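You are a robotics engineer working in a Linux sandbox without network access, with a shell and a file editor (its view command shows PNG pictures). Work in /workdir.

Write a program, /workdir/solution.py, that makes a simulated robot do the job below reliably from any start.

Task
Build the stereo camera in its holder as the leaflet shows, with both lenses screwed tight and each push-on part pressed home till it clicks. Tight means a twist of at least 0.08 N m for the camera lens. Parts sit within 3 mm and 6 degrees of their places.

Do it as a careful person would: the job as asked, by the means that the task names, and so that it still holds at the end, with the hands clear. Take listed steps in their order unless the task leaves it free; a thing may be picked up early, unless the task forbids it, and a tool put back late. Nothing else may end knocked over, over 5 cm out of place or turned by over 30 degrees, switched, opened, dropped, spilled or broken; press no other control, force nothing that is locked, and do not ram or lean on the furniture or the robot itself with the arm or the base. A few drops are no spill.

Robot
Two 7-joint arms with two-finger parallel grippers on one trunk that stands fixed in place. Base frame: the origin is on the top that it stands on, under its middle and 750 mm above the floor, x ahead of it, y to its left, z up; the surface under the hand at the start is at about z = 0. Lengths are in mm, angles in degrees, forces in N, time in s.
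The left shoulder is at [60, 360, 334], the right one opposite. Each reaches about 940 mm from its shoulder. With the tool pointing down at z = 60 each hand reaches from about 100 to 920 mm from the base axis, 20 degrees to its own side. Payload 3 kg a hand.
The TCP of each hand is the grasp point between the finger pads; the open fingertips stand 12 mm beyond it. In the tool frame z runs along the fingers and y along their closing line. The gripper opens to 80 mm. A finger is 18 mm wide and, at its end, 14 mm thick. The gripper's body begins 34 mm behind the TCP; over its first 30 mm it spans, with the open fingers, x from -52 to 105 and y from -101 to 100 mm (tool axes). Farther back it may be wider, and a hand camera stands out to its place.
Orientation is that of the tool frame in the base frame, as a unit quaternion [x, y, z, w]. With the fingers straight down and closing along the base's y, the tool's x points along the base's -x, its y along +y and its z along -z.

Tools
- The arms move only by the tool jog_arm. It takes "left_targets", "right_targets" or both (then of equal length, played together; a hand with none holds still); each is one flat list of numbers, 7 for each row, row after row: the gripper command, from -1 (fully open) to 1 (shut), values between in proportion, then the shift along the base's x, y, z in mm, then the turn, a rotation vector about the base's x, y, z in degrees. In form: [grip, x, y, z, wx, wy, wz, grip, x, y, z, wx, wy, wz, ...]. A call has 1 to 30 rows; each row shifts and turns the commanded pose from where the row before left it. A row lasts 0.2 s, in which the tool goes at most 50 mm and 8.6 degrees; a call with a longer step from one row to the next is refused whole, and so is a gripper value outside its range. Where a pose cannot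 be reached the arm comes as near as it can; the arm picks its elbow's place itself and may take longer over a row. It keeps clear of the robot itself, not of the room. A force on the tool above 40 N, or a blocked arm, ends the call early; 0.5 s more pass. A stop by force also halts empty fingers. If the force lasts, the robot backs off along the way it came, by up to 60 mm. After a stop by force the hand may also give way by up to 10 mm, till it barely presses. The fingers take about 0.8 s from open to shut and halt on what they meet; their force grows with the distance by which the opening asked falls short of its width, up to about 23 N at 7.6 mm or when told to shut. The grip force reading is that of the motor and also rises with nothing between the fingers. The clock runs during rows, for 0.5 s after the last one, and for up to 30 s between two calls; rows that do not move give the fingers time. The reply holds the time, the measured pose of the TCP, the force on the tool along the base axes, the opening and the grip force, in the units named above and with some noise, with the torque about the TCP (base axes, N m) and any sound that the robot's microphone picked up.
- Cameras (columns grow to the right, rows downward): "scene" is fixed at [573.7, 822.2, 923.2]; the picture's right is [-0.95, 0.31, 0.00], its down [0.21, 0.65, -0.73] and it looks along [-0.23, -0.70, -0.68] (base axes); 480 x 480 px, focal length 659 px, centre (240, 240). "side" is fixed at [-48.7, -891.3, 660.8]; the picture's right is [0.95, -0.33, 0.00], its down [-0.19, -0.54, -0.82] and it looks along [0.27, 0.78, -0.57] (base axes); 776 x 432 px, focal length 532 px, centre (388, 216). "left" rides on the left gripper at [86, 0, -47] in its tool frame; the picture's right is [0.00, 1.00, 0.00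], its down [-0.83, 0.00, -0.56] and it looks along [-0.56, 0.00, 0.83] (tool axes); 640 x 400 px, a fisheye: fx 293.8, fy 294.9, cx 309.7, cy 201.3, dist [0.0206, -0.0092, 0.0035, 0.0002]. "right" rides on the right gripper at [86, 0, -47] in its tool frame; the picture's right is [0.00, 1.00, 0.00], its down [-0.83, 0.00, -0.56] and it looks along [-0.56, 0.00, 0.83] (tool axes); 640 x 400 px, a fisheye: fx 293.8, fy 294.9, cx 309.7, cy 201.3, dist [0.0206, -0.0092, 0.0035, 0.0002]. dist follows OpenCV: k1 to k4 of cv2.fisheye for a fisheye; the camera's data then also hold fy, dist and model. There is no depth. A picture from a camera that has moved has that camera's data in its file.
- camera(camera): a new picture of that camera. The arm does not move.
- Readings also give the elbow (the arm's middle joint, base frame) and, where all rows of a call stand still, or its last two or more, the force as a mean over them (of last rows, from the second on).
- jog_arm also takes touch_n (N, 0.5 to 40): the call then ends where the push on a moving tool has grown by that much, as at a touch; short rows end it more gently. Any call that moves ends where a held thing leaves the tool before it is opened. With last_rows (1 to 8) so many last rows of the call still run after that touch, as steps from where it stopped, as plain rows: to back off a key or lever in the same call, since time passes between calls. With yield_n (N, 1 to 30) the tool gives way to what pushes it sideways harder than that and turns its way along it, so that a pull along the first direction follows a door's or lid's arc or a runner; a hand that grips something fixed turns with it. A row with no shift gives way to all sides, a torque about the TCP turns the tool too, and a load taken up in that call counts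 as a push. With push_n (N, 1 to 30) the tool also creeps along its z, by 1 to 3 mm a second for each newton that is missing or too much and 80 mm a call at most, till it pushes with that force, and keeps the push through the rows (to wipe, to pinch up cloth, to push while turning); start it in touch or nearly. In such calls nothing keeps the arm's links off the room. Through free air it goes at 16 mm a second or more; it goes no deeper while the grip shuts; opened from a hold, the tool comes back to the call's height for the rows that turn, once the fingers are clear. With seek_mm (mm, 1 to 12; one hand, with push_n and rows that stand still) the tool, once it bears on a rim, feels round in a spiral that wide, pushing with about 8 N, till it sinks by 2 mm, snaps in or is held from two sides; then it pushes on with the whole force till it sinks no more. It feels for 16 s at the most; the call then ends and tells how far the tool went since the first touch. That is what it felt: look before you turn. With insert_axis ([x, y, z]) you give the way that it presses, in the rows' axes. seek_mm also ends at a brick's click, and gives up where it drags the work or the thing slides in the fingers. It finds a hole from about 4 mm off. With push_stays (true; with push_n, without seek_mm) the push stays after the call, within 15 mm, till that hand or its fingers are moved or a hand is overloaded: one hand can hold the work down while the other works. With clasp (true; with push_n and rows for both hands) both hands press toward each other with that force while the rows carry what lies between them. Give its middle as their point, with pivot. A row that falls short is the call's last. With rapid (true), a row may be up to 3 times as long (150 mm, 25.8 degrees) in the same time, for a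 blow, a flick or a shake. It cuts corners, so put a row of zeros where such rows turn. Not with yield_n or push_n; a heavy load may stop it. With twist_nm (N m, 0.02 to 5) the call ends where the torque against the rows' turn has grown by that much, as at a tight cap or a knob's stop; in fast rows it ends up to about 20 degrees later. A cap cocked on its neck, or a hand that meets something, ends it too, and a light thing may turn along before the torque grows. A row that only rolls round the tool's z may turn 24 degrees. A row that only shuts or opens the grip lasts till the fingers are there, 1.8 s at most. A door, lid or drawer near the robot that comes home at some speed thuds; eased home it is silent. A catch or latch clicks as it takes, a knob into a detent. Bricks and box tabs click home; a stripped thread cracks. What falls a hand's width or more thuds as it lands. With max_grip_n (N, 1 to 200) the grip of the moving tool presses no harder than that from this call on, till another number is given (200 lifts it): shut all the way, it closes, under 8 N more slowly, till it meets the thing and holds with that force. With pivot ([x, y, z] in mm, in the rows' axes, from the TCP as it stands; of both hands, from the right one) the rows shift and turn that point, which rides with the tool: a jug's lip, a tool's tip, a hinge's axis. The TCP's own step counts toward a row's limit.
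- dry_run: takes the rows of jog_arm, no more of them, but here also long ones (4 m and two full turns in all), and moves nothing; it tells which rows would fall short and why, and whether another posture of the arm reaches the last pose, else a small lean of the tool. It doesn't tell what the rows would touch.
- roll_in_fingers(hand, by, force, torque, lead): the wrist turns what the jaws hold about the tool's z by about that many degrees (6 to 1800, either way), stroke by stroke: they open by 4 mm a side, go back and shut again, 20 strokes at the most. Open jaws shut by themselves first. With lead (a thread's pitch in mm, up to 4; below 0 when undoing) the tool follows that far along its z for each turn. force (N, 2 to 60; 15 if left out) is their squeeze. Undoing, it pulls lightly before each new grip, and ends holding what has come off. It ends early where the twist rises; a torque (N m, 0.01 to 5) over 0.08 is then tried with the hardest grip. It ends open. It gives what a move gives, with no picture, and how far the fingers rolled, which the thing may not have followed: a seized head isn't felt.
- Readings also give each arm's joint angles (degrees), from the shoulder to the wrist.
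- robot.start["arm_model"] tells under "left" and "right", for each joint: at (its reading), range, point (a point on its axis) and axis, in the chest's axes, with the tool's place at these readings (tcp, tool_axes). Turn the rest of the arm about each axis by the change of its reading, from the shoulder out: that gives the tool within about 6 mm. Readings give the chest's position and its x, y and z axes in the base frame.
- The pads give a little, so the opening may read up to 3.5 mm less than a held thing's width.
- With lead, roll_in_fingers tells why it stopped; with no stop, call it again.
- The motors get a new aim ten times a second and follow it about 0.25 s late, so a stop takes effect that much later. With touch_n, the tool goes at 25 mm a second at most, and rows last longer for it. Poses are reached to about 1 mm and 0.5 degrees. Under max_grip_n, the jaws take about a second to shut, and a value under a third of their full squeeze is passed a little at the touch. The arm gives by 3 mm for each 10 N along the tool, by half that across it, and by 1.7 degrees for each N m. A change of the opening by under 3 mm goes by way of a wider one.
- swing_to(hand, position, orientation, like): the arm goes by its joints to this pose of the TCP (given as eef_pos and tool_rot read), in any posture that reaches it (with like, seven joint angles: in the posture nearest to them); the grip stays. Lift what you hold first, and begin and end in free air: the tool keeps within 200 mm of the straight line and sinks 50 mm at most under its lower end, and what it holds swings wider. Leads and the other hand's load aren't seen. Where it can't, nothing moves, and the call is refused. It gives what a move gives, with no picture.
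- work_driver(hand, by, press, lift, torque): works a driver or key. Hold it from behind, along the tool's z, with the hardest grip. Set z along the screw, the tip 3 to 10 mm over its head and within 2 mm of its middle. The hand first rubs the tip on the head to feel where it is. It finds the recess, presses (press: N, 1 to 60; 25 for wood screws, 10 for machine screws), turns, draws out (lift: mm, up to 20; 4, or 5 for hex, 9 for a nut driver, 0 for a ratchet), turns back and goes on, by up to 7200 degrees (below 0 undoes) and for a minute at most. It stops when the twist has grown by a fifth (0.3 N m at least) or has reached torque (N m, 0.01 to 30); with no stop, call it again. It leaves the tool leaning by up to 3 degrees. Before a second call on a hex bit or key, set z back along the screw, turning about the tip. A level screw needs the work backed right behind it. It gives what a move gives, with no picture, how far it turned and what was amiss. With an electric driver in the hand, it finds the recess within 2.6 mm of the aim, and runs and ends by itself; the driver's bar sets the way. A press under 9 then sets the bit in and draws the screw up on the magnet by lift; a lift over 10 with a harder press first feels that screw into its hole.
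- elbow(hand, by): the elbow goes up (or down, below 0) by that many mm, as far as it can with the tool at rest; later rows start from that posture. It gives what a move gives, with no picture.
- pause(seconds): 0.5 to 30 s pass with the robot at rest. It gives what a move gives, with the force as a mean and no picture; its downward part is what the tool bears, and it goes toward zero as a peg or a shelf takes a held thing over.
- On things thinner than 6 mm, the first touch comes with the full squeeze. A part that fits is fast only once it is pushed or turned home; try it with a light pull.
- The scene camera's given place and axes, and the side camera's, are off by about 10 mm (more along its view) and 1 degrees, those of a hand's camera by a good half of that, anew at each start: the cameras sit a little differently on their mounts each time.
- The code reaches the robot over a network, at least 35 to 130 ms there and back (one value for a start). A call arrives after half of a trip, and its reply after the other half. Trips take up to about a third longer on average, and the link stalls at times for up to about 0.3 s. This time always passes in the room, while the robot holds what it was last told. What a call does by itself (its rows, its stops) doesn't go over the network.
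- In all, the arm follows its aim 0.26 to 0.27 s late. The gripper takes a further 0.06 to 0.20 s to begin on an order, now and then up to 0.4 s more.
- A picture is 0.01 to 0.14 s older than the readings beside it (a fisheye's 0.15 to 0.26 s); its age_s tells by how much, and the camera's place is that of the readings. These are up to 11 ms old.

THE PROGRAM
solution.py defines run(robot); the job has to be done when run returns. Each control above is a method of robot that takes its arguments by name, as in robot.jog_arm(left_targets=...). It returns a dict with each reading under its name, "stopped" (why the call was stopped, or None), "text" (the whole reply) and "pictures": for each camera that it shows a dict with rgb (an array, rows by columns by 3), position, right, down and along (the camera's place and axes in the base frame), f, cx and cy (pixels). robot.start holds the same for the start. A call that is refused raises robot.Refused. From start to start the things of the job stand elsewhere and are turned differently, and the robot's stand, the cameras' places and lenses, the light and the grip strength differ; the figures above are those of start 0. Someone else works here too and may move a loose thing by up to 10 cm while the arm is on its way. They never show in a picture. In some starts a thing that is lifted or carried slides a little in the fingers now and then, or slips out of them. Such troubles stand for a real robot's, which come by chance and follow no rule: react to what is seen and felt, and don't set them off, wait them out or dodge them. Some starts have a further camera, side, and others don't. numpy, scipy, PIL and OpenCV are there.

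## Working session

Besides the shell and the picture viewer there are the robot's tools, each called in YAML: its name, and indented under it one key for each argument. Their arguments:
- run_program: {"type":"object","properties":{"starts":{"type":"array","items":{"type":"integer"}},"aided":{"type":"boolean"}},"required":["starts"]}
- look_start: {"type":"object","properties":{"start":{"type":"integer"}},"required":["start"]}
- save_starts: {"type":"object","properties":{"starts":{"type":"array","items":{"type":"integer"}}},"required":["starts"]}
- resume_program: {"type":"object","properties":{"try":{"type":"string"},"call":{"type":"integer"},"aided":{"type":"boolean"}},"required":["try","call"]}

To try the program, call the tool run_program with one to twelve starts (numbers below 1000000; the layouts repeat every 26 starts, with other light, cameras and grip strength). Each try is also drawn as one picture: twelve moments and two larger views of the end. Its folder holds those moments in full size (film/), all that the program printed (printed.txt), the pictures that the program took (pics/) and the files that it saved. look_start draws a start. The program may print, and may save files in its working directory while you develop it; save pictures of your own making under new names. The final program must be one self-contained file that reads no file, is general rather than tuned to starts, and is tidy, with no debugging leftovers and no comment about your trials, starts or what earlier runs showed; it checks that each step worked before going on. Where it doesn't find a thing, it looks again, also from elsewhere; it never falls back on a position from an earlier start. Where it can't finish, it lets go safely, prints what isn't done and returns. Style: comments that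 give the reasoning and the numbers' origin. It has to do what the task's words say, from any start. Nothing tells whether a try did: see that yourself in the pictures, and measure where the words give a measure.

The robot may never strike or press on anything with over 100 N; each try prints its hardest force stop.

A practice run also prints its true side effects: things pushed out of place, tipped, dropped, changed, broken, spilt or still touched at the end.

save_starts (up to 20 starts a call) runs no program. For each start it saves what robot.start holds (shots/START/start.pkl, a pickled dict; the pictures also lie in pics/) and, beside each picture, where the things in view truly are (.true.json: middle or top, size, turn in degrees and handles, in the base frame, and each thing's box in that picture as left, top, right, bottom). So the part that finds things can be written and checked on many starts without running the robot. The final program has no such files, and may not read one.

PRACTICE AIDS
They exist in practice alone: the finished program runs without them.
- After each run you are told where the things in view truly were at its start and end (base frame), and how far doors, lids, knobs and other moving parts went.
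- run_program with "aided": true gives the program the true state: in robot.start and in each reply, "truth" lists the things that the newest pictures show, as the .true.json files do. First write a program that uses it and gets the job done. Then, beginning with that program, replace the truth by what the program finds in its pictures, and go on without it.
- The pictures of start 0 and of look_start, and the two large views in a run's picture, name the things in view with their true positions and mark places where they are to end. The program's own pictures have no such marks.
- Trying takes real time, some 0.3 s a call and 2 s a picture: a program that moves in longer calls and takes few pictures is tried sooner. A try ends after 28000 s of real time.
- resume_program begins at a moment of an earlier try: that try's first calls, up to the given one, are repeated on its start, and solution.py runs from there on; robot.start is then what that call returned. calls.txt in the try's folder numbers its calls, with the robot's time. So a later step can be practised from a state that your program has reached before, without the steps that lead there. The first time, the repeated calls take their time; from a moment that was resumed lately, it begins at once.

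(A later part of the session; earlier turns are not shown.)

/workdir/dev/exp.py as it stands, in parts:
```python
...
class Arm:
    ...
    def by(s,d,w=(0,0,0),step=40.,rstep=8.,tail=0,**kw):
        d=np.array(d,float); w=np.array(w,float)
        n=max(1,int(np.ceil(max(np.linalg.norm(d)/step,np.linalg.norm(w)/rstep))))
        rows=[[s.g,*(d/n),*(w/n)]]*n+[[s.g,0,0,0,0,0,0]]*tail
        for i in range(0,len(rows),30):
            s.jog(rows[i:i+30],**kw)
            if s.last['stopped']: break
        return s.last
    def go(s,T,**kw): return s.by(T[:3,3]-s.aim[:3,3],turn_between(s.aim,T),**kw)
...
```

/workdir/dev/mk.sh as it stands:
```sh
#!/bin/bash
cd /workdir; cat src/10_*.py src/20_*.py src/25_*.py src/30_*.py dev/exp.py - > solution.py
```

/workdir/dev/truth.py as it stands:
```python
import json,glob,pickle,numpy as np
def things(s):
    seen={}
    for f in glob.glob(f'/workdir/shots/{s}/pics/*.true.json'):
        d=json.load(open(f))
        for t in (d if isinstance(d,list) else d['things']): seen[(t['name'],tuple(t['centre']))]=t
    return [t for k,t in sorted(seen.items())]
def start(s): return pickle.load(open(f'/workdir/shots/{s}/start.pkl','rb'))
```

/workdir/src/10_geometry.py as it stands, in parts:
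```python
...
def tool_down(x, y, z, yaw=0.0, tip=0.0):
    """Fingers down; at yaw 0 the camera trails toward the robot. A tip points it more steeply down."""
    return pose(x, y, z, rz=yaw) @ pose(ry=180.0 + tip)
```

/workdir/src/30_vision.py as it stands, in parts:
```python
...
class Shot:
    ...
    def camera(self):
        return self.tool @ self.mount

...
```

```bash
cd /workdir; python - <<'E'
exec(open('dev/truth.py').read())
import collections
c=collections.Counter()
for s in range(26):
    for t in things(s): c[t['name']]+=1
print(c)
for s in range(26):
    for t in things(s):
        if 'leaflet' in t['name'] or 'rack' in t['name'] or 'back' in t['name']: print(s,t['name'],t['centre'],t['size'],t['yaw'],t['tilt'])
for s in range(26):
    st=start(s); print(s,st['left_eef_pos'],st['right_eef_pos'],list(st['pictures']))
E
```

```text
Counter({'tracking marker': 104, 'camera lens': 52, 'image sensor': 52, 'lens mount': 52, 'camera cover': 26, 'heat sink': 26, 'lens hood': 26, 'pattern projector': 26, 'processor module': 26, 'work lamp': 26})
0 tracking marker [418.0, -519.0, 25.0] [16.0, 16.0, 37.0] -97.0 0
0 tracking marker [422.0, -483.0, 25.0] [16.0, 16.0, 37.0] -97.0 0
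0 tracking marker [426.0, -447.0, 25.0] [16.0, 16.0, 37.0] -97.0 0
0 tracking marker [430.0, -411.0, 25.0] [16.0, 16.0, 37.0] -97.0 0
1 tracking marker [422.0, -208.0, 25.0] [16.0, 16.0, 37.0] -90.0 0
1 tracking marker [422.0, -172.0, 25.0] [16.0, 16.0, 37.0] -90.0 0
1 tracking marker [422.0, -136.0, 25.0] [16.0, 16.0, 37.0] -90.0 0
1 tracking marker [422.0, -100.0, 25.0] [16.0, 16.0, 37.0] -90.0 0
2 tracking marker [397.0, -491.0, 25.0] [16.0, 16.0, 37.0] -94.0 0
2 tracking marker [400.0, -455.0, 25.0] [16.0, 16.0, 37.0] -94.0 0
2 tracking marker [403.0, -419.0, 25.0] [16.0, 16.0, 37.0] -94.0 0
2 tracking marker [405.0, -383.0, 25.0] [16.0, 16.0, 37.0] -94.0 0
3 tracking marker [439.0, -443.0, 25.0] [16.0, 16.0, 37.0] -90.0 0
3 tracking marker [439.0, -407.0, 25.0] [16.0, 16.0, 37.0] -90.0 0
3 tracking marker [439.0, -371.0, 25.0] [16.0, 16.0, 37.0] -90.0 0
3 tracking marker [439.0, -335.0, 25.0] [16.0, 16.0, 37.0] -90.0 0
4 tracking marker [314.0, -571.0, 25.0] [16.0, 16.0, 37.0] -95.0 0
4 tracking marker [318.0, -535.0, 25.0] [16.0, 16.0, 37.0] -95.0 0
4 tracking marker [321.0, -500.0, 25.0] [16.0, 16.0, 37.0] -95.0 0
4 tracking marker [324.0, -464.0, 25.0] [16.0, 16.0, 37.0] -95.0 0
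5 tracking marker [381.0, -450.0, 25.0] [16.0, 16.0, 37.0] -85.0 0
5 tracking marker [385.0, -485.0, 25.0] [16.0, 16.0, 37.0] -85.0 0
5 tracking marker [388.0, -521.0, 25.0] [16.0, 16.0, 37.0] -85.0 0
5 tracking marker [391.0, -557.0, 25.0] [16.0, 16.0, 37.0] -85.0 0
6 tracking marker [363.0, -416.0, 25.0] [16.0, 16.0, 37.0] -91.0 0
6 tracking marker [364.0, -380.0, 25.0] [16.0, 16.0, 37.0] -91.0 0
6 tracking marker [364.0, -344.0, 25.0] [16.0, 16.0, 37.0] -91.0 0
6 tracking marker [365.0, -308.0, 25.0] [16.0, 16.0, 37.0] -91.0 0
7 tracking marker [370.0, -413.0, 25.0] [16.0, 16.0, 37.0] -90.0 0
7 tracking marker [370.0, -377.0, 25.0] [16.0, 16.0, 37.0] -90.0 0
7 tracking marker [370.0, -341.0, 25.0] [16.0, 16.0, 37.0] -90.0 0
7 tracking marker [370.0, -305.0, 25.0] [16.0, 16.0, 37.0] -90.0 0
8 tracking marker [385.0, -395.0, 25.0] [16.0, 16.0, 37.0] -84.0 0
8 tracking marker [389.0, -431.0, 25.0] [16.0, 16.0, 37.0] -84.0 0
8 tracking marker [393.0, -467.0, 25.0] [16.0, 16.0, 37.0] -84.0 0
8 tracking marker [397.0, -503.0, 25.0] [16.0, 16.0, 37.0] -84.0 0
9 tracking marker [441.0, -387.0, 25.0] [16.0, 16.0, 37.0] -86.0 0
9 tracking marker [443.0, -423.0, 25.0] [16.0, 16.0, 37.0] -86.0 0
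9 tracking marker [446.0, -459.0, 25.0] [16.0, 16.0, 37.0] -86.0 0
9 tracking marker [449.0, -495.0, 25.0] [16.0, 16.0, 37.0] -86.0 0
10 tracking marker [351.0, -252.0, 25.0] [16.0, 16.0, 37.0] -92.0 0
10 tracking marker [352.0, -216.0, 25.0] [16.0, 16.0, 37.0] -92.0 0
10 tracking marker [353.0, -180.0, 25.0] [16.0, 16.0, 37.0] -92.0 0
10 tracking marker [354.0, -144.0, 25.0] [16.0, 16.0, 37.0] -92.0 0
11 tracking marker [432.0, -410.0, 25.0] [16.0, 16.0, 37.0] -83.0 0
11 tracking marker [436.0, -446.0, 25.0] [16.0, 16.0, 37.0] -83.0 0
11 tracking marker [441.0, -482.0, 25.0] [16.0, 16.0, 37.0] -83.0 0
11 tracking marker [445.0, -517.0, 25.0] [16.0, 16.0, 37.0] -83.0 0
12 tracking marker [424.0, -101.0, 25.0] [16.0, 16.0, 37.0] -75.0 0
12 tracking marker [434.0, -135.0, 25.0] [16.0, 16.0, 37.0] -75.0 0
12 tracking marker [443.0, -170.0, 25.0] [16.0, 16.0, 37.0] -75.0 0
12 tracking marker [453.0, -205.0, 25.0] [16.0, 16.0, 37.0] -75.0 0
13 tracking marker [341.0, -582.0, 25.0] [16.0, 16.0, 37.0] -103.0 0
13 tracking marker [349.0, -547.0, 25.0] [16.0, 16.0, 37.0] -103.0 0
13 tracking marker [357.0, -512.0, 25.0] [16.0, 16.0, 37.0] -103.0 0
13 tracking marker [365.0, -477.0, 25.0] [16.0, 16.0, 37.0] -103.0 0
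14 tracking marker [362.0, -429.0, 25.0] [16.0, 16.0, 37.0] -104.0 0
14 tracking marker [370.0, -394.0, 25.0] [16.0, 16.0, 37.0] -104.0 0
14 tracking marker [379.0, -359.0, 25.0] [16.0, 16.0, 37.0] -104.0 0
14 tracking marker [387.0, -324.0, 25.0] [16.0, 16.0, 37.0] -104.0 0
15 tracking marker [406.0, -408.0, 25.0] [16.0, 16.0, 37.0] -71.0 0
15 tracking marker [418.0, -442.0, 25.0] [16.0, 16.0, 37.0] -71.0 0
15 tracking marker [430.0, -476.0, 25.0] [16.0, 16.0, 37.0] -71.0 0
15 tracking marker [442.0, -510.0, 25.0] [16.0, 16.0, 37.0] -71.0 0
16 tracking marker [420.0, -414.0, 25.0] [16.0, 16.0, 37.0] -80.0 0
16 tracking marker [426.0, -450.0, 25.0] [16.0, 16.0, 37.0] -80.0 0
16 tracking marker [432.0, -485.0, 25.0] [16.0, 16.0, 37.0] -80.0 0
16 tracking marker [438.0, -521.0, 25.0] [16.0, 16.0, 37.0] -80.0 0
17 tracking marker [323.0, -575.0, 25.0] [16.0, 16.0, 37.0] -107.0 0
17 tracking marker [334.0, -540.0, 25.0] [16.0, 16.0, 37.0] -107.0 0
17 tracking marker [345.0, -506.0, 25.0] [16.0, 16.0, 37.0] -107.0 0
17 tracking marker [356.0, -472.0, 25.0] [16.0, 16.0, 37.0] -107.0 0
18 tracking marker [386.0, -507.0, 25.0] [16.0, 16.0, 37.0] -97.0 0
18 tracking marker [390.0, -471.0, 25.0] [16.0, 16.0, 37.0] -97.0 0
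18 tracking marker [394.0, -435.0, 25.0] [16.0, 16.0, 37.0] -97.0 0
18 tracking marker [399.0, -399.0, 25.0] [16.0, 16.0, 37.0] -97.0 0
19 tracking marker [388.0, -318.0, 25.0] [16.0, 16.0, 37.0] -85.0 0
19 tracking marker [392.0, -354.0, 25.0] [16.0, 16.0, 37.0] -85.0 0
19 tracking marker [395.0, -390.0, 25.0] [16.0, 16.0, 37.0] -85.0 0
19 tracking marker [398.0, -426.0, 25.0] [16.0, 16.0, 37.0] -85.0 0
20 tracking marker [430.0, -289.0, 25.0] [16.0, 16.0, 37.0] -82.0 0
20 tracking marker [435.0, -325.0, 25.0] [16.0, 16.0, 37.0] -82.0 0
20 tracking marker [440.0, -361.0, 25.0] [16.0, 16.0, 37.0] -82.0 0
20 tracking marker [445.0, -396.0, 25.0] [16.0, 16.0, 37.0] -82.0 0
21 tracking marker [377.0, -230.0, 25.0] [16.0, 16.0, 37.0] -95.0 0
21 tracking marker [380.0, -194.0, 25.0] [16.0, 16.0, 37.0] -95.0 0
21 tracking marker [383.0, -158.0, 25.0] [16.0, 16.0, 37.0] -95.0 0
21 tracking marker [387.0, -122.0, 25.0] [16.0, 16.0, 37.0] -95.0 0
22 tracking marker [420.0, -403.0, 25.0] [16.0, 16.0, 37.0] -84.0 0
22 tracking marker [424.0, -439.0, 25.0] [16.0, 16.0, 37.0] -84.0 0
22 tracking marker [428.0, -475.0, 25.0] [16.0, 16.0, 37.0] -84.0 0
22 tracking marker [432.0, -510.0, 25.0] [16.0, 16.0, 37.0] -84.0 0
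23 tracking marker [370.0, -405.0, 25.0] [16.0, 16.0, 37.0] -92.0 0
23 tracking marker [371.0, -369.0, 25.0] [16.0, 16.0, 37.0] -92.0 0
23 tracking marker [372.0, -333.0, 25.0] [16.0, 16.0, 37.0] -92.0 0
23 tracking marker [373.0, -297.0, 25.0] [16.0, 16.0, 37.0] -92.0 0
24 tracking marker [435.0, -313.0, 25.0] [16.0, 16.0, 37.0] -83.0 0
24 tracking marker [439.0, -349.0, 25.0] [16.0, 16.0, 37.0] -83.0 0
24 tracking marker [443.0, -385.0, 25.0] [16.0, 16.0, 37.0] -83.0 0
24 tracking marker [448.0, -421.0, 25.0] [16.0, 16.0, 37.0] -83.0 0
25 tracking marker [422.0, -92.0, 25.0] [16.0, 16.0, 37.0] -87.0 0
25 tracking marker [424.0, -128.0, 25.0] [16.0, 16.0, 37.0] -87.0 0
25 tracking marker [426.0, -163.0, 25.0] [16.0, 16.0, 37.0] -87.0 0
25 tracking marker [427.0, -199.0, 25.0] [16.0, 16.0, 37.0] -87.0 0
0 [592.4, -36.0, 299.4] [335.4, -520.5, 305.1] ['scene', 'right', 'left', 'side']
1 [460.1, 517.4, 353.0] [485.1, 7.5, 301.8] ['scene', 'right', 'left', 'side']
2 [558.2, 41.3, 340.2] [374.8, -419.2, 297.2] ['scene', 'right', 'left', 'side']
3 [666.1, 11.5, 317.7] [439.7, -501.3, 323.0] ['scene', 'right', 'left', 'side']
4 [593.1, -83.2, 290.2] [399.9, -441.8, 274.9] ['scene', 'right', 'left', 'side']
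5 [556.0, -29.0, 324.9] [445.1, -506.4, 356.9] ['scene', 'right', 'left', 'side']
6 [542.3, 99.4, 319.1] [399.2, -275.5, 258.9] ['scene', 'right', 'left', 'side']
7 [530.1, 105.6, 309.8] [511.2, -435.6, 253.0] ['scene', 'right', 'left', 'side']
8 [655.6, 16.3, 353.9] [409.8, -451.1, 356.8] ['scene', 'right', 'left', 'side']
9 [534.7, 18.2, 251.0] [312.6, -419.7, 352.3] ['scene', 'right', 'left', 'side']
10 [496.0, 453.4, 265.3] [532.1, 12.2, 315.4] ['scene', 'right', 'left', 'side']
11 [596.2, -92.1, 348.3] [446.1, -502.4, 332.3] ['scene', 'right', 'left', 'side']
12 [95.1, 778.4, 342.4] [485.0, -1.5, 269.0] ['scene', 'right', 'left', 'side']
13 [557.2, -55.2, 356.5] [419.9, -551.2, 314.8] ['scene', 'right', 'left', 'side']
14 [513.5, 102.2, 351.5] [569.6, -367.0, 352.0] ['scene', 'right', 'left', 'side']
15 [485.1, 9.6, 251.4] [379.2, -503.4, 349.4] ['scene', 'right', 'left', 'side']
16 [559.3, -38.4, 265.7] [437.0, -523.6, 274.9] ['scene', 'right', 'left', 'side']
17 [557.6, -50.0, 341.6] [456.9, -492.5, 247.4] ['scene', 'right', 'left', 'side']
18 [568.5, -49.7, 308.6] [452.8, -496.2, 301.2] ['scene', 'right', 'left', 'side']
19 [634.6, 115.0, 297.7] [493.0, -424.9, 316.7] ['scene', 'right', 'left', 'side']
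20 [638.2, 158.4, 307.4] [469.3, -307.5, 304.0] ['scene', 'right', 'left', 'side']
21 [468.6, 481.1, 301.0] [512.7, 48.5, 342.6] ['scene', 'right', 'left', 'side']
22 [618.9, -41.1, 294.6] [380.4, -395.5, 326.1] ['scene', 'right', 'left', 'side']
23 [548.3, 112.6, 248.3] [511.5, -367.6, 270.1] ['scene', 'right', 'left', 'side']
24 [628.5, 137.8, 341.2] [440.9, -344.8, 266.4] ['scene', 'right', 'left', 'side']
25 [435.3, 511.4, 335.7] [604.5, 16.1, 324.0] ['scene', 'right', 'left', 'side']
```

```bash
cd /workdir; dev/mk.sh <<'E'
def run(robot):
    L=Arm(robot,'left'); R=Arm(robot,'right')
    log=[]; truth={}
    def rec(A,tag):
        r=robot.camera(camera=A.n); log.append((tag,A.n,r['pictures'][A.n],A.width,A.last[A.n+'_eef_pos'],A.last[A.n+'_joint angles']))
        for t in r.get('truth') or []: truth[(t['name'],tuple(t['centre']))]=t
    for A in (L,R): A.by([0,0,390-A.aim[2,3]])
    R.go(tool_down(340,-450,340,0,25),tail=2); L.go(tool_down(340,450,340,0,25),tail=2)
    rec(L,'s'); rec(R,'s')
    L.go(tool_down(340,150,340,0,25),tail=2); rec(L,'s')
    L.go(tool_down(480,200,400,0,-35),tail=2); rec(L,'x')
    L.go(tool_down(340,450,340,0,25))
    R.go(tool_down(340,-150,340,0,25),tail=2); rec(R,'s')
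    R.go(tool_down(520,-330,400,0,-25),tail=2); rec(R,'x')
    pickle.dump((log,list(truth.values())),open('log.pkl','wb'))
    print(sorted({k[0] for k in truth if 'leaflet' in k[0] or 'rack' in k[0]}))
E
```

```text
(no output)
```

run_program:
  starts: [26,27,30,38]
  aided: true

```text
start 26: the program ran to its end; ended at 22 s after 15 calls; force stops 0; side effects: none; picture: runs/021_start26/film.png
truly, at the start (base frame, mm): heat sink middle [93.0, 113.0, 7.0], turned -83.0 degrees; image sensor middle [318.0, 108.0, 6.0], turned -102.0 degrees; lens mount middle [416.0, 123.0, 9.0], turned -89.0 degrees; image sensor middle [342.0, 186.0, 6.0], turned -89.0 degrees; lens mount middle [434.0, 181.0, 9.0], turned -98.0 degrees; tracking marker middle [430.0, -411.0, 25.0], turned -97.0 degrees; tracking marker middle [426.0, -447.0, 25.0], turned -97.0 degrees; tracking marker middle [422.0, -483.0, 25.0], turned -97.0 degrees; tracking marker middle [418.0, -519.0, 25.0], turned -97.0 degrees; processor module middle [226.0, 110.0, 10.0], turned -108.0 degrees; pattern projector middle [142.0, 258.0, 17.0], turned -117.0 degrees; camera lens middle [444.0, -297.0, 29.0], turned -97.0 degrees; camera lens middle [437.0, -357.0, 29.0], turned -97.0 degrees; camera cover middle [411.0, -52.0, 22.0], turned -95.0 degrees; lens hood middle [300.0, -329.0, 15.0], turned -84.0 degrees; work lamp middle [327.0, -252.0, 9.0], turned -98.0 degrees
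truly, at the end (base frame, mm): heat sink middle [93.0, 113.0, 7.0], turned -83.0 degrees; image sensor middle [318.0, 108.0, 6.0], turned -102.0 degrees; lens mount middle [416.0, 123.0, 9.0], turned -89.0 degrees; image sensor middle [342.0, 186.0, 6.0], turned -89.0 degrees; lens mount middle [434.0, 181.0, 9.0], turned -98.0 degrees; tracking marker middle [430.0, -411.0, 25.0], turned -97.0 degrees; tracking marker middle [426.0, -447.0, 25.0], turned -97.0 degrees; tracking marker middle [422.0, -483.0, 25.0], turned -97.0 degrees; tracking marker middle [418.0, -519.0, 25.0], turned -97.0 degrees; processor module middle [226.0, 110.0, 10.0], turned -108.0 degrees; pattern projector middle [142.0, 258.0, 17.0], turned -117.0 degrees; camera lens middle [444.0, -297.0, 29.0], turned -97.0 degrees; camera lens middle [437.0, -357.0, 29.0], turned -97.0 degrees; camera cover middle [411.0, -52.0, 22.0], turned -95.0 degrees; lens hood middle [300.0, -329.0, 15.0], turned -84.0 degrees; work lamp middle [327.0, -252.0, 9.0], turned -98.0 degrees
['tracking marker']

start 27: the program ran to its end; ended at 22 s after 15 calls; force stops 0; side effects: none; picture: runs/021_start27/film.png
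truly, at the start (base frame, mm): heat sink middle [135.0, 547.0, 7.0], turned -96.0 degrees; image sensor middle [259.0, 432.0, 6.0], turned -91.0 degrees; lens mount middle [372.0, 424.0, 9.0], turned -93.0 degrees; image sensor middle [325.0, 544.0, 6.0], turned -84.0 degrees; lens mount middle [355.0, 482.0, 9.0], turned -83.0 degrees; tracking marker middle [422.0, -100.0, 25.0], turned -90.0 degrees; tracking marker middle [422.0, -136.0, 25.0], turned -90.0 degrees; tracking marker middle [422.0, -172.0, 25.0], turned -90.0 degrees; tracking marker middle [422.0, -208.0, 25.0], turned -90.0 degrees; processor module middle [181.0, 400.0, 10.0], turned -126.0 degrees; pattern projector middle [233.0, 587.0, 17.0], turned -67.0 degrees; camera lens middle [422.0, 15.0, 29.0], turned -90.0 degrees; camera lens middle [422.0, -45.0, 29.0], turned -90.0 degrees; camera cover middle [350.0, 237.0, 22.0], turned -91.0 degrees; lens hood middle [157.0, 53.0, 15.0], turned -87.0 degrees; work lamp middle [154.0, -29.0, 9.0], turned -86.0 degrees
truly, at the end (base frame, mm): heat sink middle [135.0, 547.0, 7.0], turned -96.0 degrees; image sensor middle [259.0, 432.0, 6.0], turned -91.0 degrees; lens mount middle [372.0, 424.0, 9.0], turned -93.0 degrees; image sensor middle [325.0, 544.0, 6.0], turned -84.0 degrees; lens mount middle [355.0, 482.0, 9.0], turned -83.0 degrees; tracking marker middle [422.0, -100.0, 25.0], turned -90.0 degrees; tracking marker middle [422.0, -136.0, 25.0], turned -90.0 degrees; tracking marker middle [422.0, -172.0, 25.0], turned -90.0 degrees; tracking marker middle [422.0, -208.0, 25.0], turned -90.0 degrees; processor module middle [181.0, 400.0, 10.0], turned -126.0 degrees; pattern projector middle [233.0, 587.0, 17.0], turned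 -67.0 degrees; camera lens middle [422.0, 15.0, 29.0], turned -90.0 degrees; camera lens middle [422.0, -45.0, 29.0], turned -90.0 degrees; camera cover middle [350.0, 237.0, 22.0], turned -91.0 degrees; lens hood middle [157.0, 53.0, 15.0], turned -87.0 degrees; work lamp middle [154.0, -29.0, 9.0], turned -86.0 degrees
['tracking marker']

start 30: the program ran to its end; ended at 21 s after 15 calls; force stops 0; side effects: none; picture: runs/021_start30/film.png
truly, at the start (base frame, mm): heat sink middle [54.0, 102.0, 7.0], turned -93.0 degrees; image sensor middle [258.0, 58.0, 6.0], turned -95.0 degrees; lens mount middle [373.0, 105.0, 9.0], turned -96.0 degrees; image sensor middle [124.0, 172.0, 6.0], turned -120.0 degrees; lens mount middle [347.0, 192.0, 9.0], turned -106.0 degrees; tracking marker middle [324.0, -464.0, 25.0], turned -95.0 degrees; tracking marker middle [320.0, -500.0, 25.0], turned -95.0 degrees; tracking marker middle [317.0, -536.0, 25.0], turned -95.0 degrees; tracking marker middle [314.0, -571.0, 25.0], turned -95.0 degrees; processor module middle [137.0, 82.0, 10.0], turned -111.0 degrees; pattern projector middle [33.0, 211.0, 17.0], turned -66.0 degrees; camera lens middle [334.0, -349.0, 29.0], turned -95.0 degrees; camera lens middle [328.0, -409.0, 29.0], turned -95.0 degrees; camera cover middle [340.0, -129.0, 22.0], turned -75.0 degrees; lens hood middle [237.0, -391.0, 15.0], turned -86.0 degrees; work lamp middle [156.0, -433.0, 9.0], turned -108.0 degrees
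truly, at the end (base frame, mm): heat sink middle [54.0, 102.0, 7.0], turned -93.0 degrees; image sensor middle [258.0, 58.0, 6.0], turned -95.0 degrees; lens mount middle [373.0, 105.0, 9.0], turned -96.0 degrees; image sensor middle [124.0, 172.0, 6.0], turned -120.0 degrees; lens mount middle [347.0, 192.0, 9.0], turned -106.0 degrees; tracking marker middle [324.0, -464.0, 25.0], turned -95.0 degrees; tracking marker middle [320.0, -500.0, 25.0], turned -95.0 degrees; tracking marker middle [317.0, -536.0, 25.0], turned -95.0 degrees; tracking marker middle [314.0, -571.0, 25.0], turned -95.0 degrees; processor module middle [137.0, 82.0, 10.0], turned -111.0 degrees; pattern projector middle [33.0, 211.0, 17.0], turned -66.0 degrees; camera lens middle [334.0, -349.0, 29.0], turned -95.0 degrees; camera lens middle [328.0, -409.0, 29.0], turned -95.0 degrees; camera cover middle [340.0, -129.0, 22.0], turned -75.0 degrees; lens hood middle [237.0, -391.0, 15.0], turned -86.0 degrees; work lamp middle [156.0, -433.0, 9.0], turned -108.0 degrees
['tracking marker']

start 38: the program ran to its end; ended at 22 s after 15 calls; force stops 0; side effects: none; picture: runs/021_start38/film.png
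truly, at the start (base frame, mm): heat sink middle [174.0, 531.0, 7.0], turned -56.0 degrees; image sensor middle [271.0, 430.0, 6.0], turned -98.0 degrees; lens mount middle [360.0, 440.0, 9.0], turned -87.0 degrees; image sensor middle [258.0, 519.0, 6.0], turned -66.0 degrees; lens mount middle [350.0, 545.0, 9.0], turned -89.0 degrees; tracking marker middle [424.0, -101.0, 25.0], turned -75.0 degrees; tracking marker middle [434.0, -135.0, 25.0], turned -75.0 degrees; tracking marker middle [443.0, -170.0, 25.0], turned -75.0 degrees; tracking marker middle [453.0, -205.0, 25.0], turned -75.0 degrees; processor module middle [176.0, 406.0, 10.0], turned -93.0 degrees; pattern projector middle [188.0, 473.0, 17.0], turned -68.0 degrees; camera lens middle [394.0, 10.0, 29.0], turned -75.0 degrees; camera lens middle [409.0, -48.0, 29.0], turned -75.0 degrees; camera cover middle [372.0, 249.0, 22.0], turned -90.0 degrees; lens hood middle [282.0, -31.0, 15.0], turned -103.0 degrees; work lamp middle [81.0, 49.0, 9.0], turned -121.0 degrees
truly, at the end (base frame, mm): heat sink middle [174.0, 531.0, 7.0], turned -56.0 degrees; image sensor middle [271.0, 430.0, 6.0], turned -98.0 degrees; lens mount middle [360.0, 440.0, 9.0], turned -87.0 degrees; image sensor middle [258.0, 519.0, 6.0], turned -66.0 degrees; lens mount middle [350.0, 545.0, 9.0], turned -89.0 degrees; tracking marker middle [424.0, -101.0, 25.0], turned -75.0 degrees; tracking marker middle [434.0, -135.0, 25.0], turned -75.0 degrees; tracking marker middle [443.0, -170.0, 25.0], turned -75.0 degrees; tracking marker middle [453.0, -205.0, 25.0], turned -75.0 degrees; processor module middle [176.0, 406.0, 10.0], turned -93.0 degrees; pattern projector middle [188.0, 473.0, 17.0], turned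 -68.0 degrees; camera lens middle [394.0, 10.0, 29.0], turned -75.0 degrees; camera lens middle [409.0, -48.0, 29.0], turned -75.0 degrees; camera cover middle [372.0, 249.0, 22.0], turned -90.0 degrees; lens hood middle [282.0, -31.0, 15.0], turned -103.0 degrees; work lamp middle [81.0, 49.0, 9.0], turned -121.0 degrees
['tracking marker']
```

```bash
cd /workdir; ls runs | tail -4; python - <<'E'
import pickle,glob,numpy as np,cv2
ims=[]
for d in sorted(glob.glob('runs/02[1-4]_*')):
    log,tr=pickle.load(open(d+'/log.pkl','rb'))
    ims.append(np.hstack([cv2.resize(l[2]['rgb'][::-1,::-1],None,fx=.55,fy=.55,interpolation=cv2.INTER_AREA) for l in [log[i] for i in (0,2,4,1,3,5)]]))
    print(d,[(t['name'],t['centre'],t['size'],t['yaw']) for t in tr if 'leaflet' in t['name'] or 'rack' in t['name'] or 'back' in t['name']]); print({t['name'] for t in tr})
cv2.imwrite('v/m.png',np.vstack(ims)[:,:,::-1])
E
```

```text
021_start26
021_start27
021_start30
021_start38
runs/021_start26 [('tracking marker', [430.0, -411.0, 25.0], [16.0, 16.0, 37.0], -97.0), ('tracking marker', [426.0, -447.0, 25.0], [16.0, 16.0, 37.0], -97.0), ('tracking marker', [422.0, -483.0, 25.0], [16.0, 16.0, 37.0], -97.0), ('tracking marker', [418.0, -519.0, 25.0], [16.0, 16.0, 37.0], -97.0)]
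{'image sensor', 'pattern projector', 'work lamp', 'processor module', 'heat sink', 'camera cover', 'lens hood', 'tracking marker', 'lens mount', 'camera lens'}
runs/021_start27 [('tracking marker', [422.0, -100.0, 25.0], [16.0, 16.0, 37.0], -90.0), ('tracking marker', [422.0, -136.0, 25.0], [16.0, 16.0, 37.0], -90.0), ('tracking marker', [422.0, -172.0, 25.0], [16.0, 16.0, 37.0], -90.0), ('tracking marker', [422.0, -208.0, 25.0], [16.0, 16.0, 37.0], -90.0)]
{'image sensor', 'pattern projector', 'work lamp', 'processor module', 'heat sink', 'camera cover', 'lens hood', 'tracking marker', 'lens mount', 'camera lens'}
runs/021_start30 [('tracking marker', [324.0, -464.0, 25.0], [16.0, 16.0, 37.0], -95.0), ('tracking marker', [320.0, -500.0, 25.0], [16.0, 16.0, 37.0], -95.0), ('tracking marker', [317.0, -536.0, 25.0], [16.0, 16.0, 37.0], -95.0), ('tracking marker', [314.0, -571.0, 25.0], [16.0, 16.0, 37.0], -95.0)]
{'image sensor', 'pattern projector', 'work lamp', 'processor module', 'heat sink', 'camera cover', 'lens hood', 'tracking marker', 'lens mount', 'camera lens'}
runs/021_start38 [('tracking marker', [424.0, -101.0, 25.0], [16.0, 16.0, 37.0], -75.0), ('tracking marker', [434.0, -135.0, 25.0], [16.0, 16.0, 37.0], -75.0), ('tracking marker', [443.0, -170.0, 25.0], [16.0, 16.0, 37.0], -75.0), ('tracking marker', [453.0, -205.0, 25.0], [16.0, 16.0, 37.0], -75.0)]
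{'image sensor', 'pattern projector', 'work lamp', 'processor module', 'heat sink', 'camera cover', 'lens hood', 'tracking marker', 'lens mount', 'camera lens'}
```

View /workdir/v/m.png

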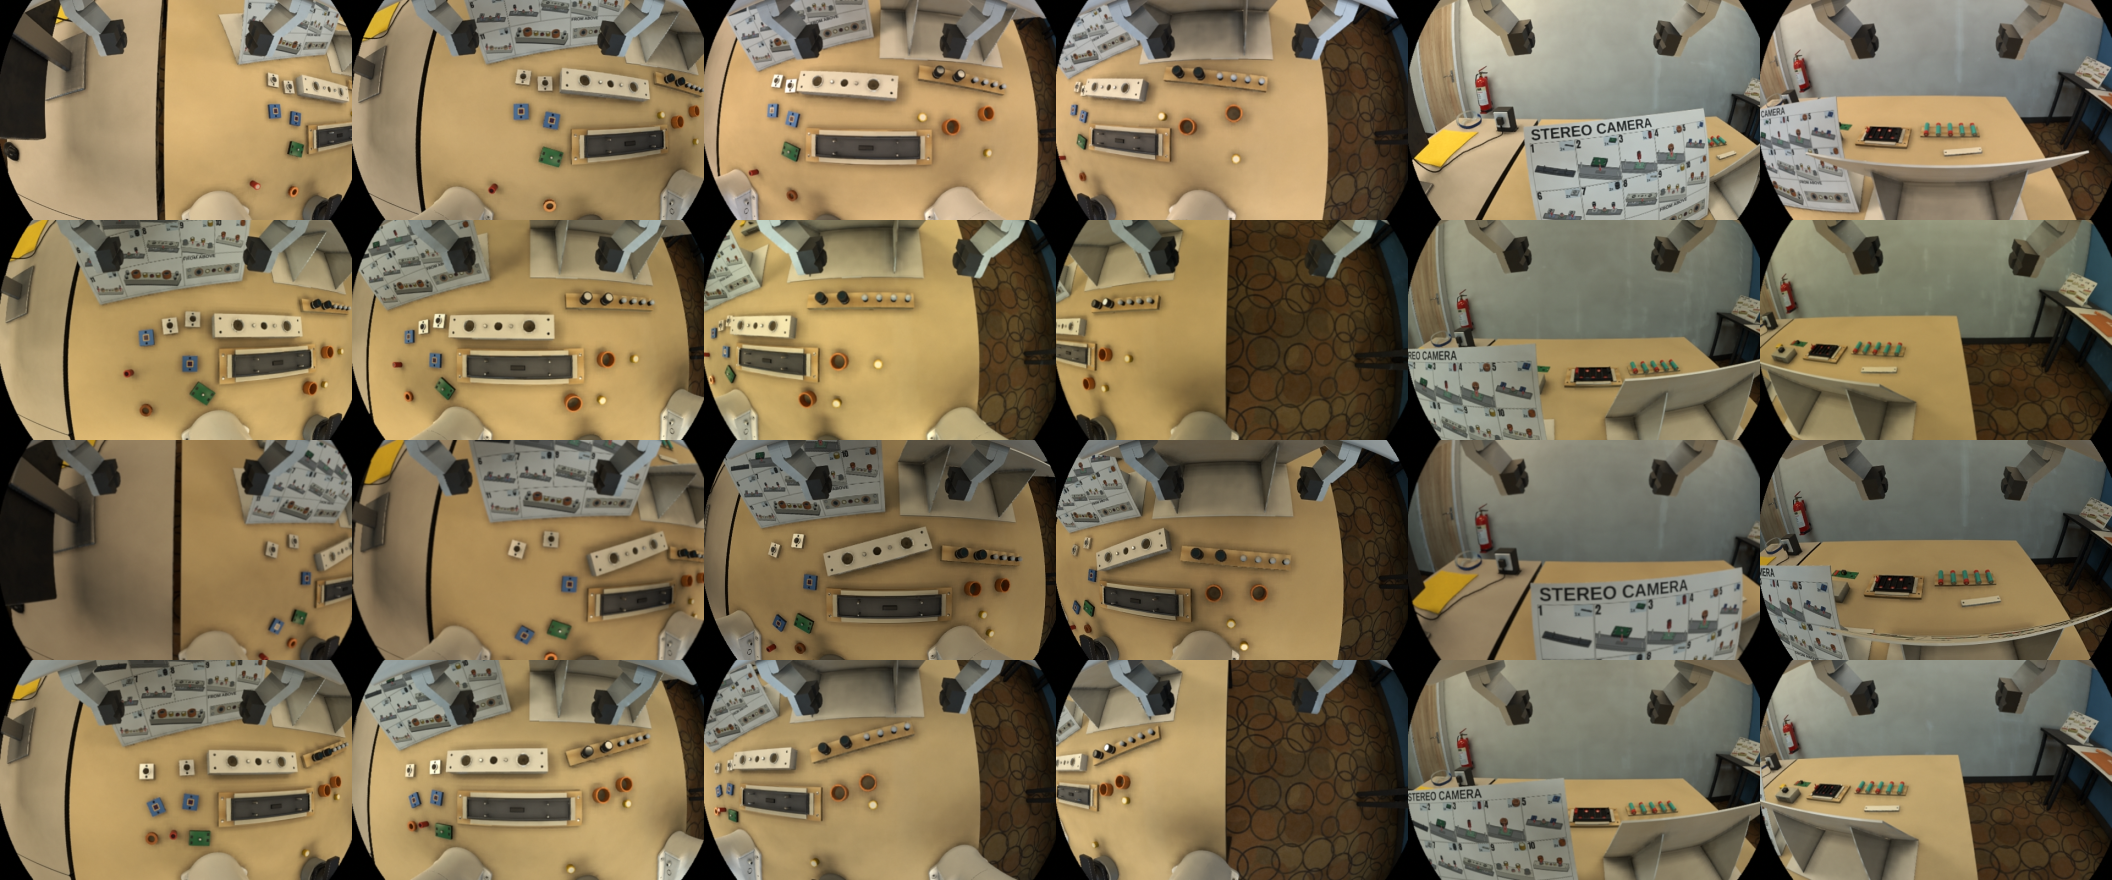

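```bash
cd /workdir; dev/mk.sh <<'E'
def run(robot):
    L=Arm(robot,'left'); R=Arm(robot,'right')
    log=[]; truth={}
    def rec(A,tag):
        r=robot.camera(camera=A.n); log.append((tag,A.n,r['pictures'][A.n],A.width,A.last[A.n+'_eef_pos'],A.last[A.n+'_joint angles']))
        for t in r.get('truth') or []: truth[(t['name'],tuple(t['centre']))]=t
    for A in (L,R): A.by([0,0,380-A.aim[2,3]])
    R.go(tool_down(330,-430,380,0,34)); L.go(tool_down(330,430,380,0,34))
    R.go(tool_down(310,-430,290,0,34),tail=2); L.go(tool_down(310,430,290,0,34),tail=2)
    rec(L,'s'); rec(R,'s')
    L.go(tool_down(310,140,290,0,34),tail=2); rec(L,'s')
    L.go(tool_down(310,430,290,0,34))
    R.go(tool_down(310,-140,290,0,34),tail=2); rec(R,'s')
    pickle.dump((log,list(truth.values())),open('log.pkl','wb'))
E
```

```text
(no output)
```

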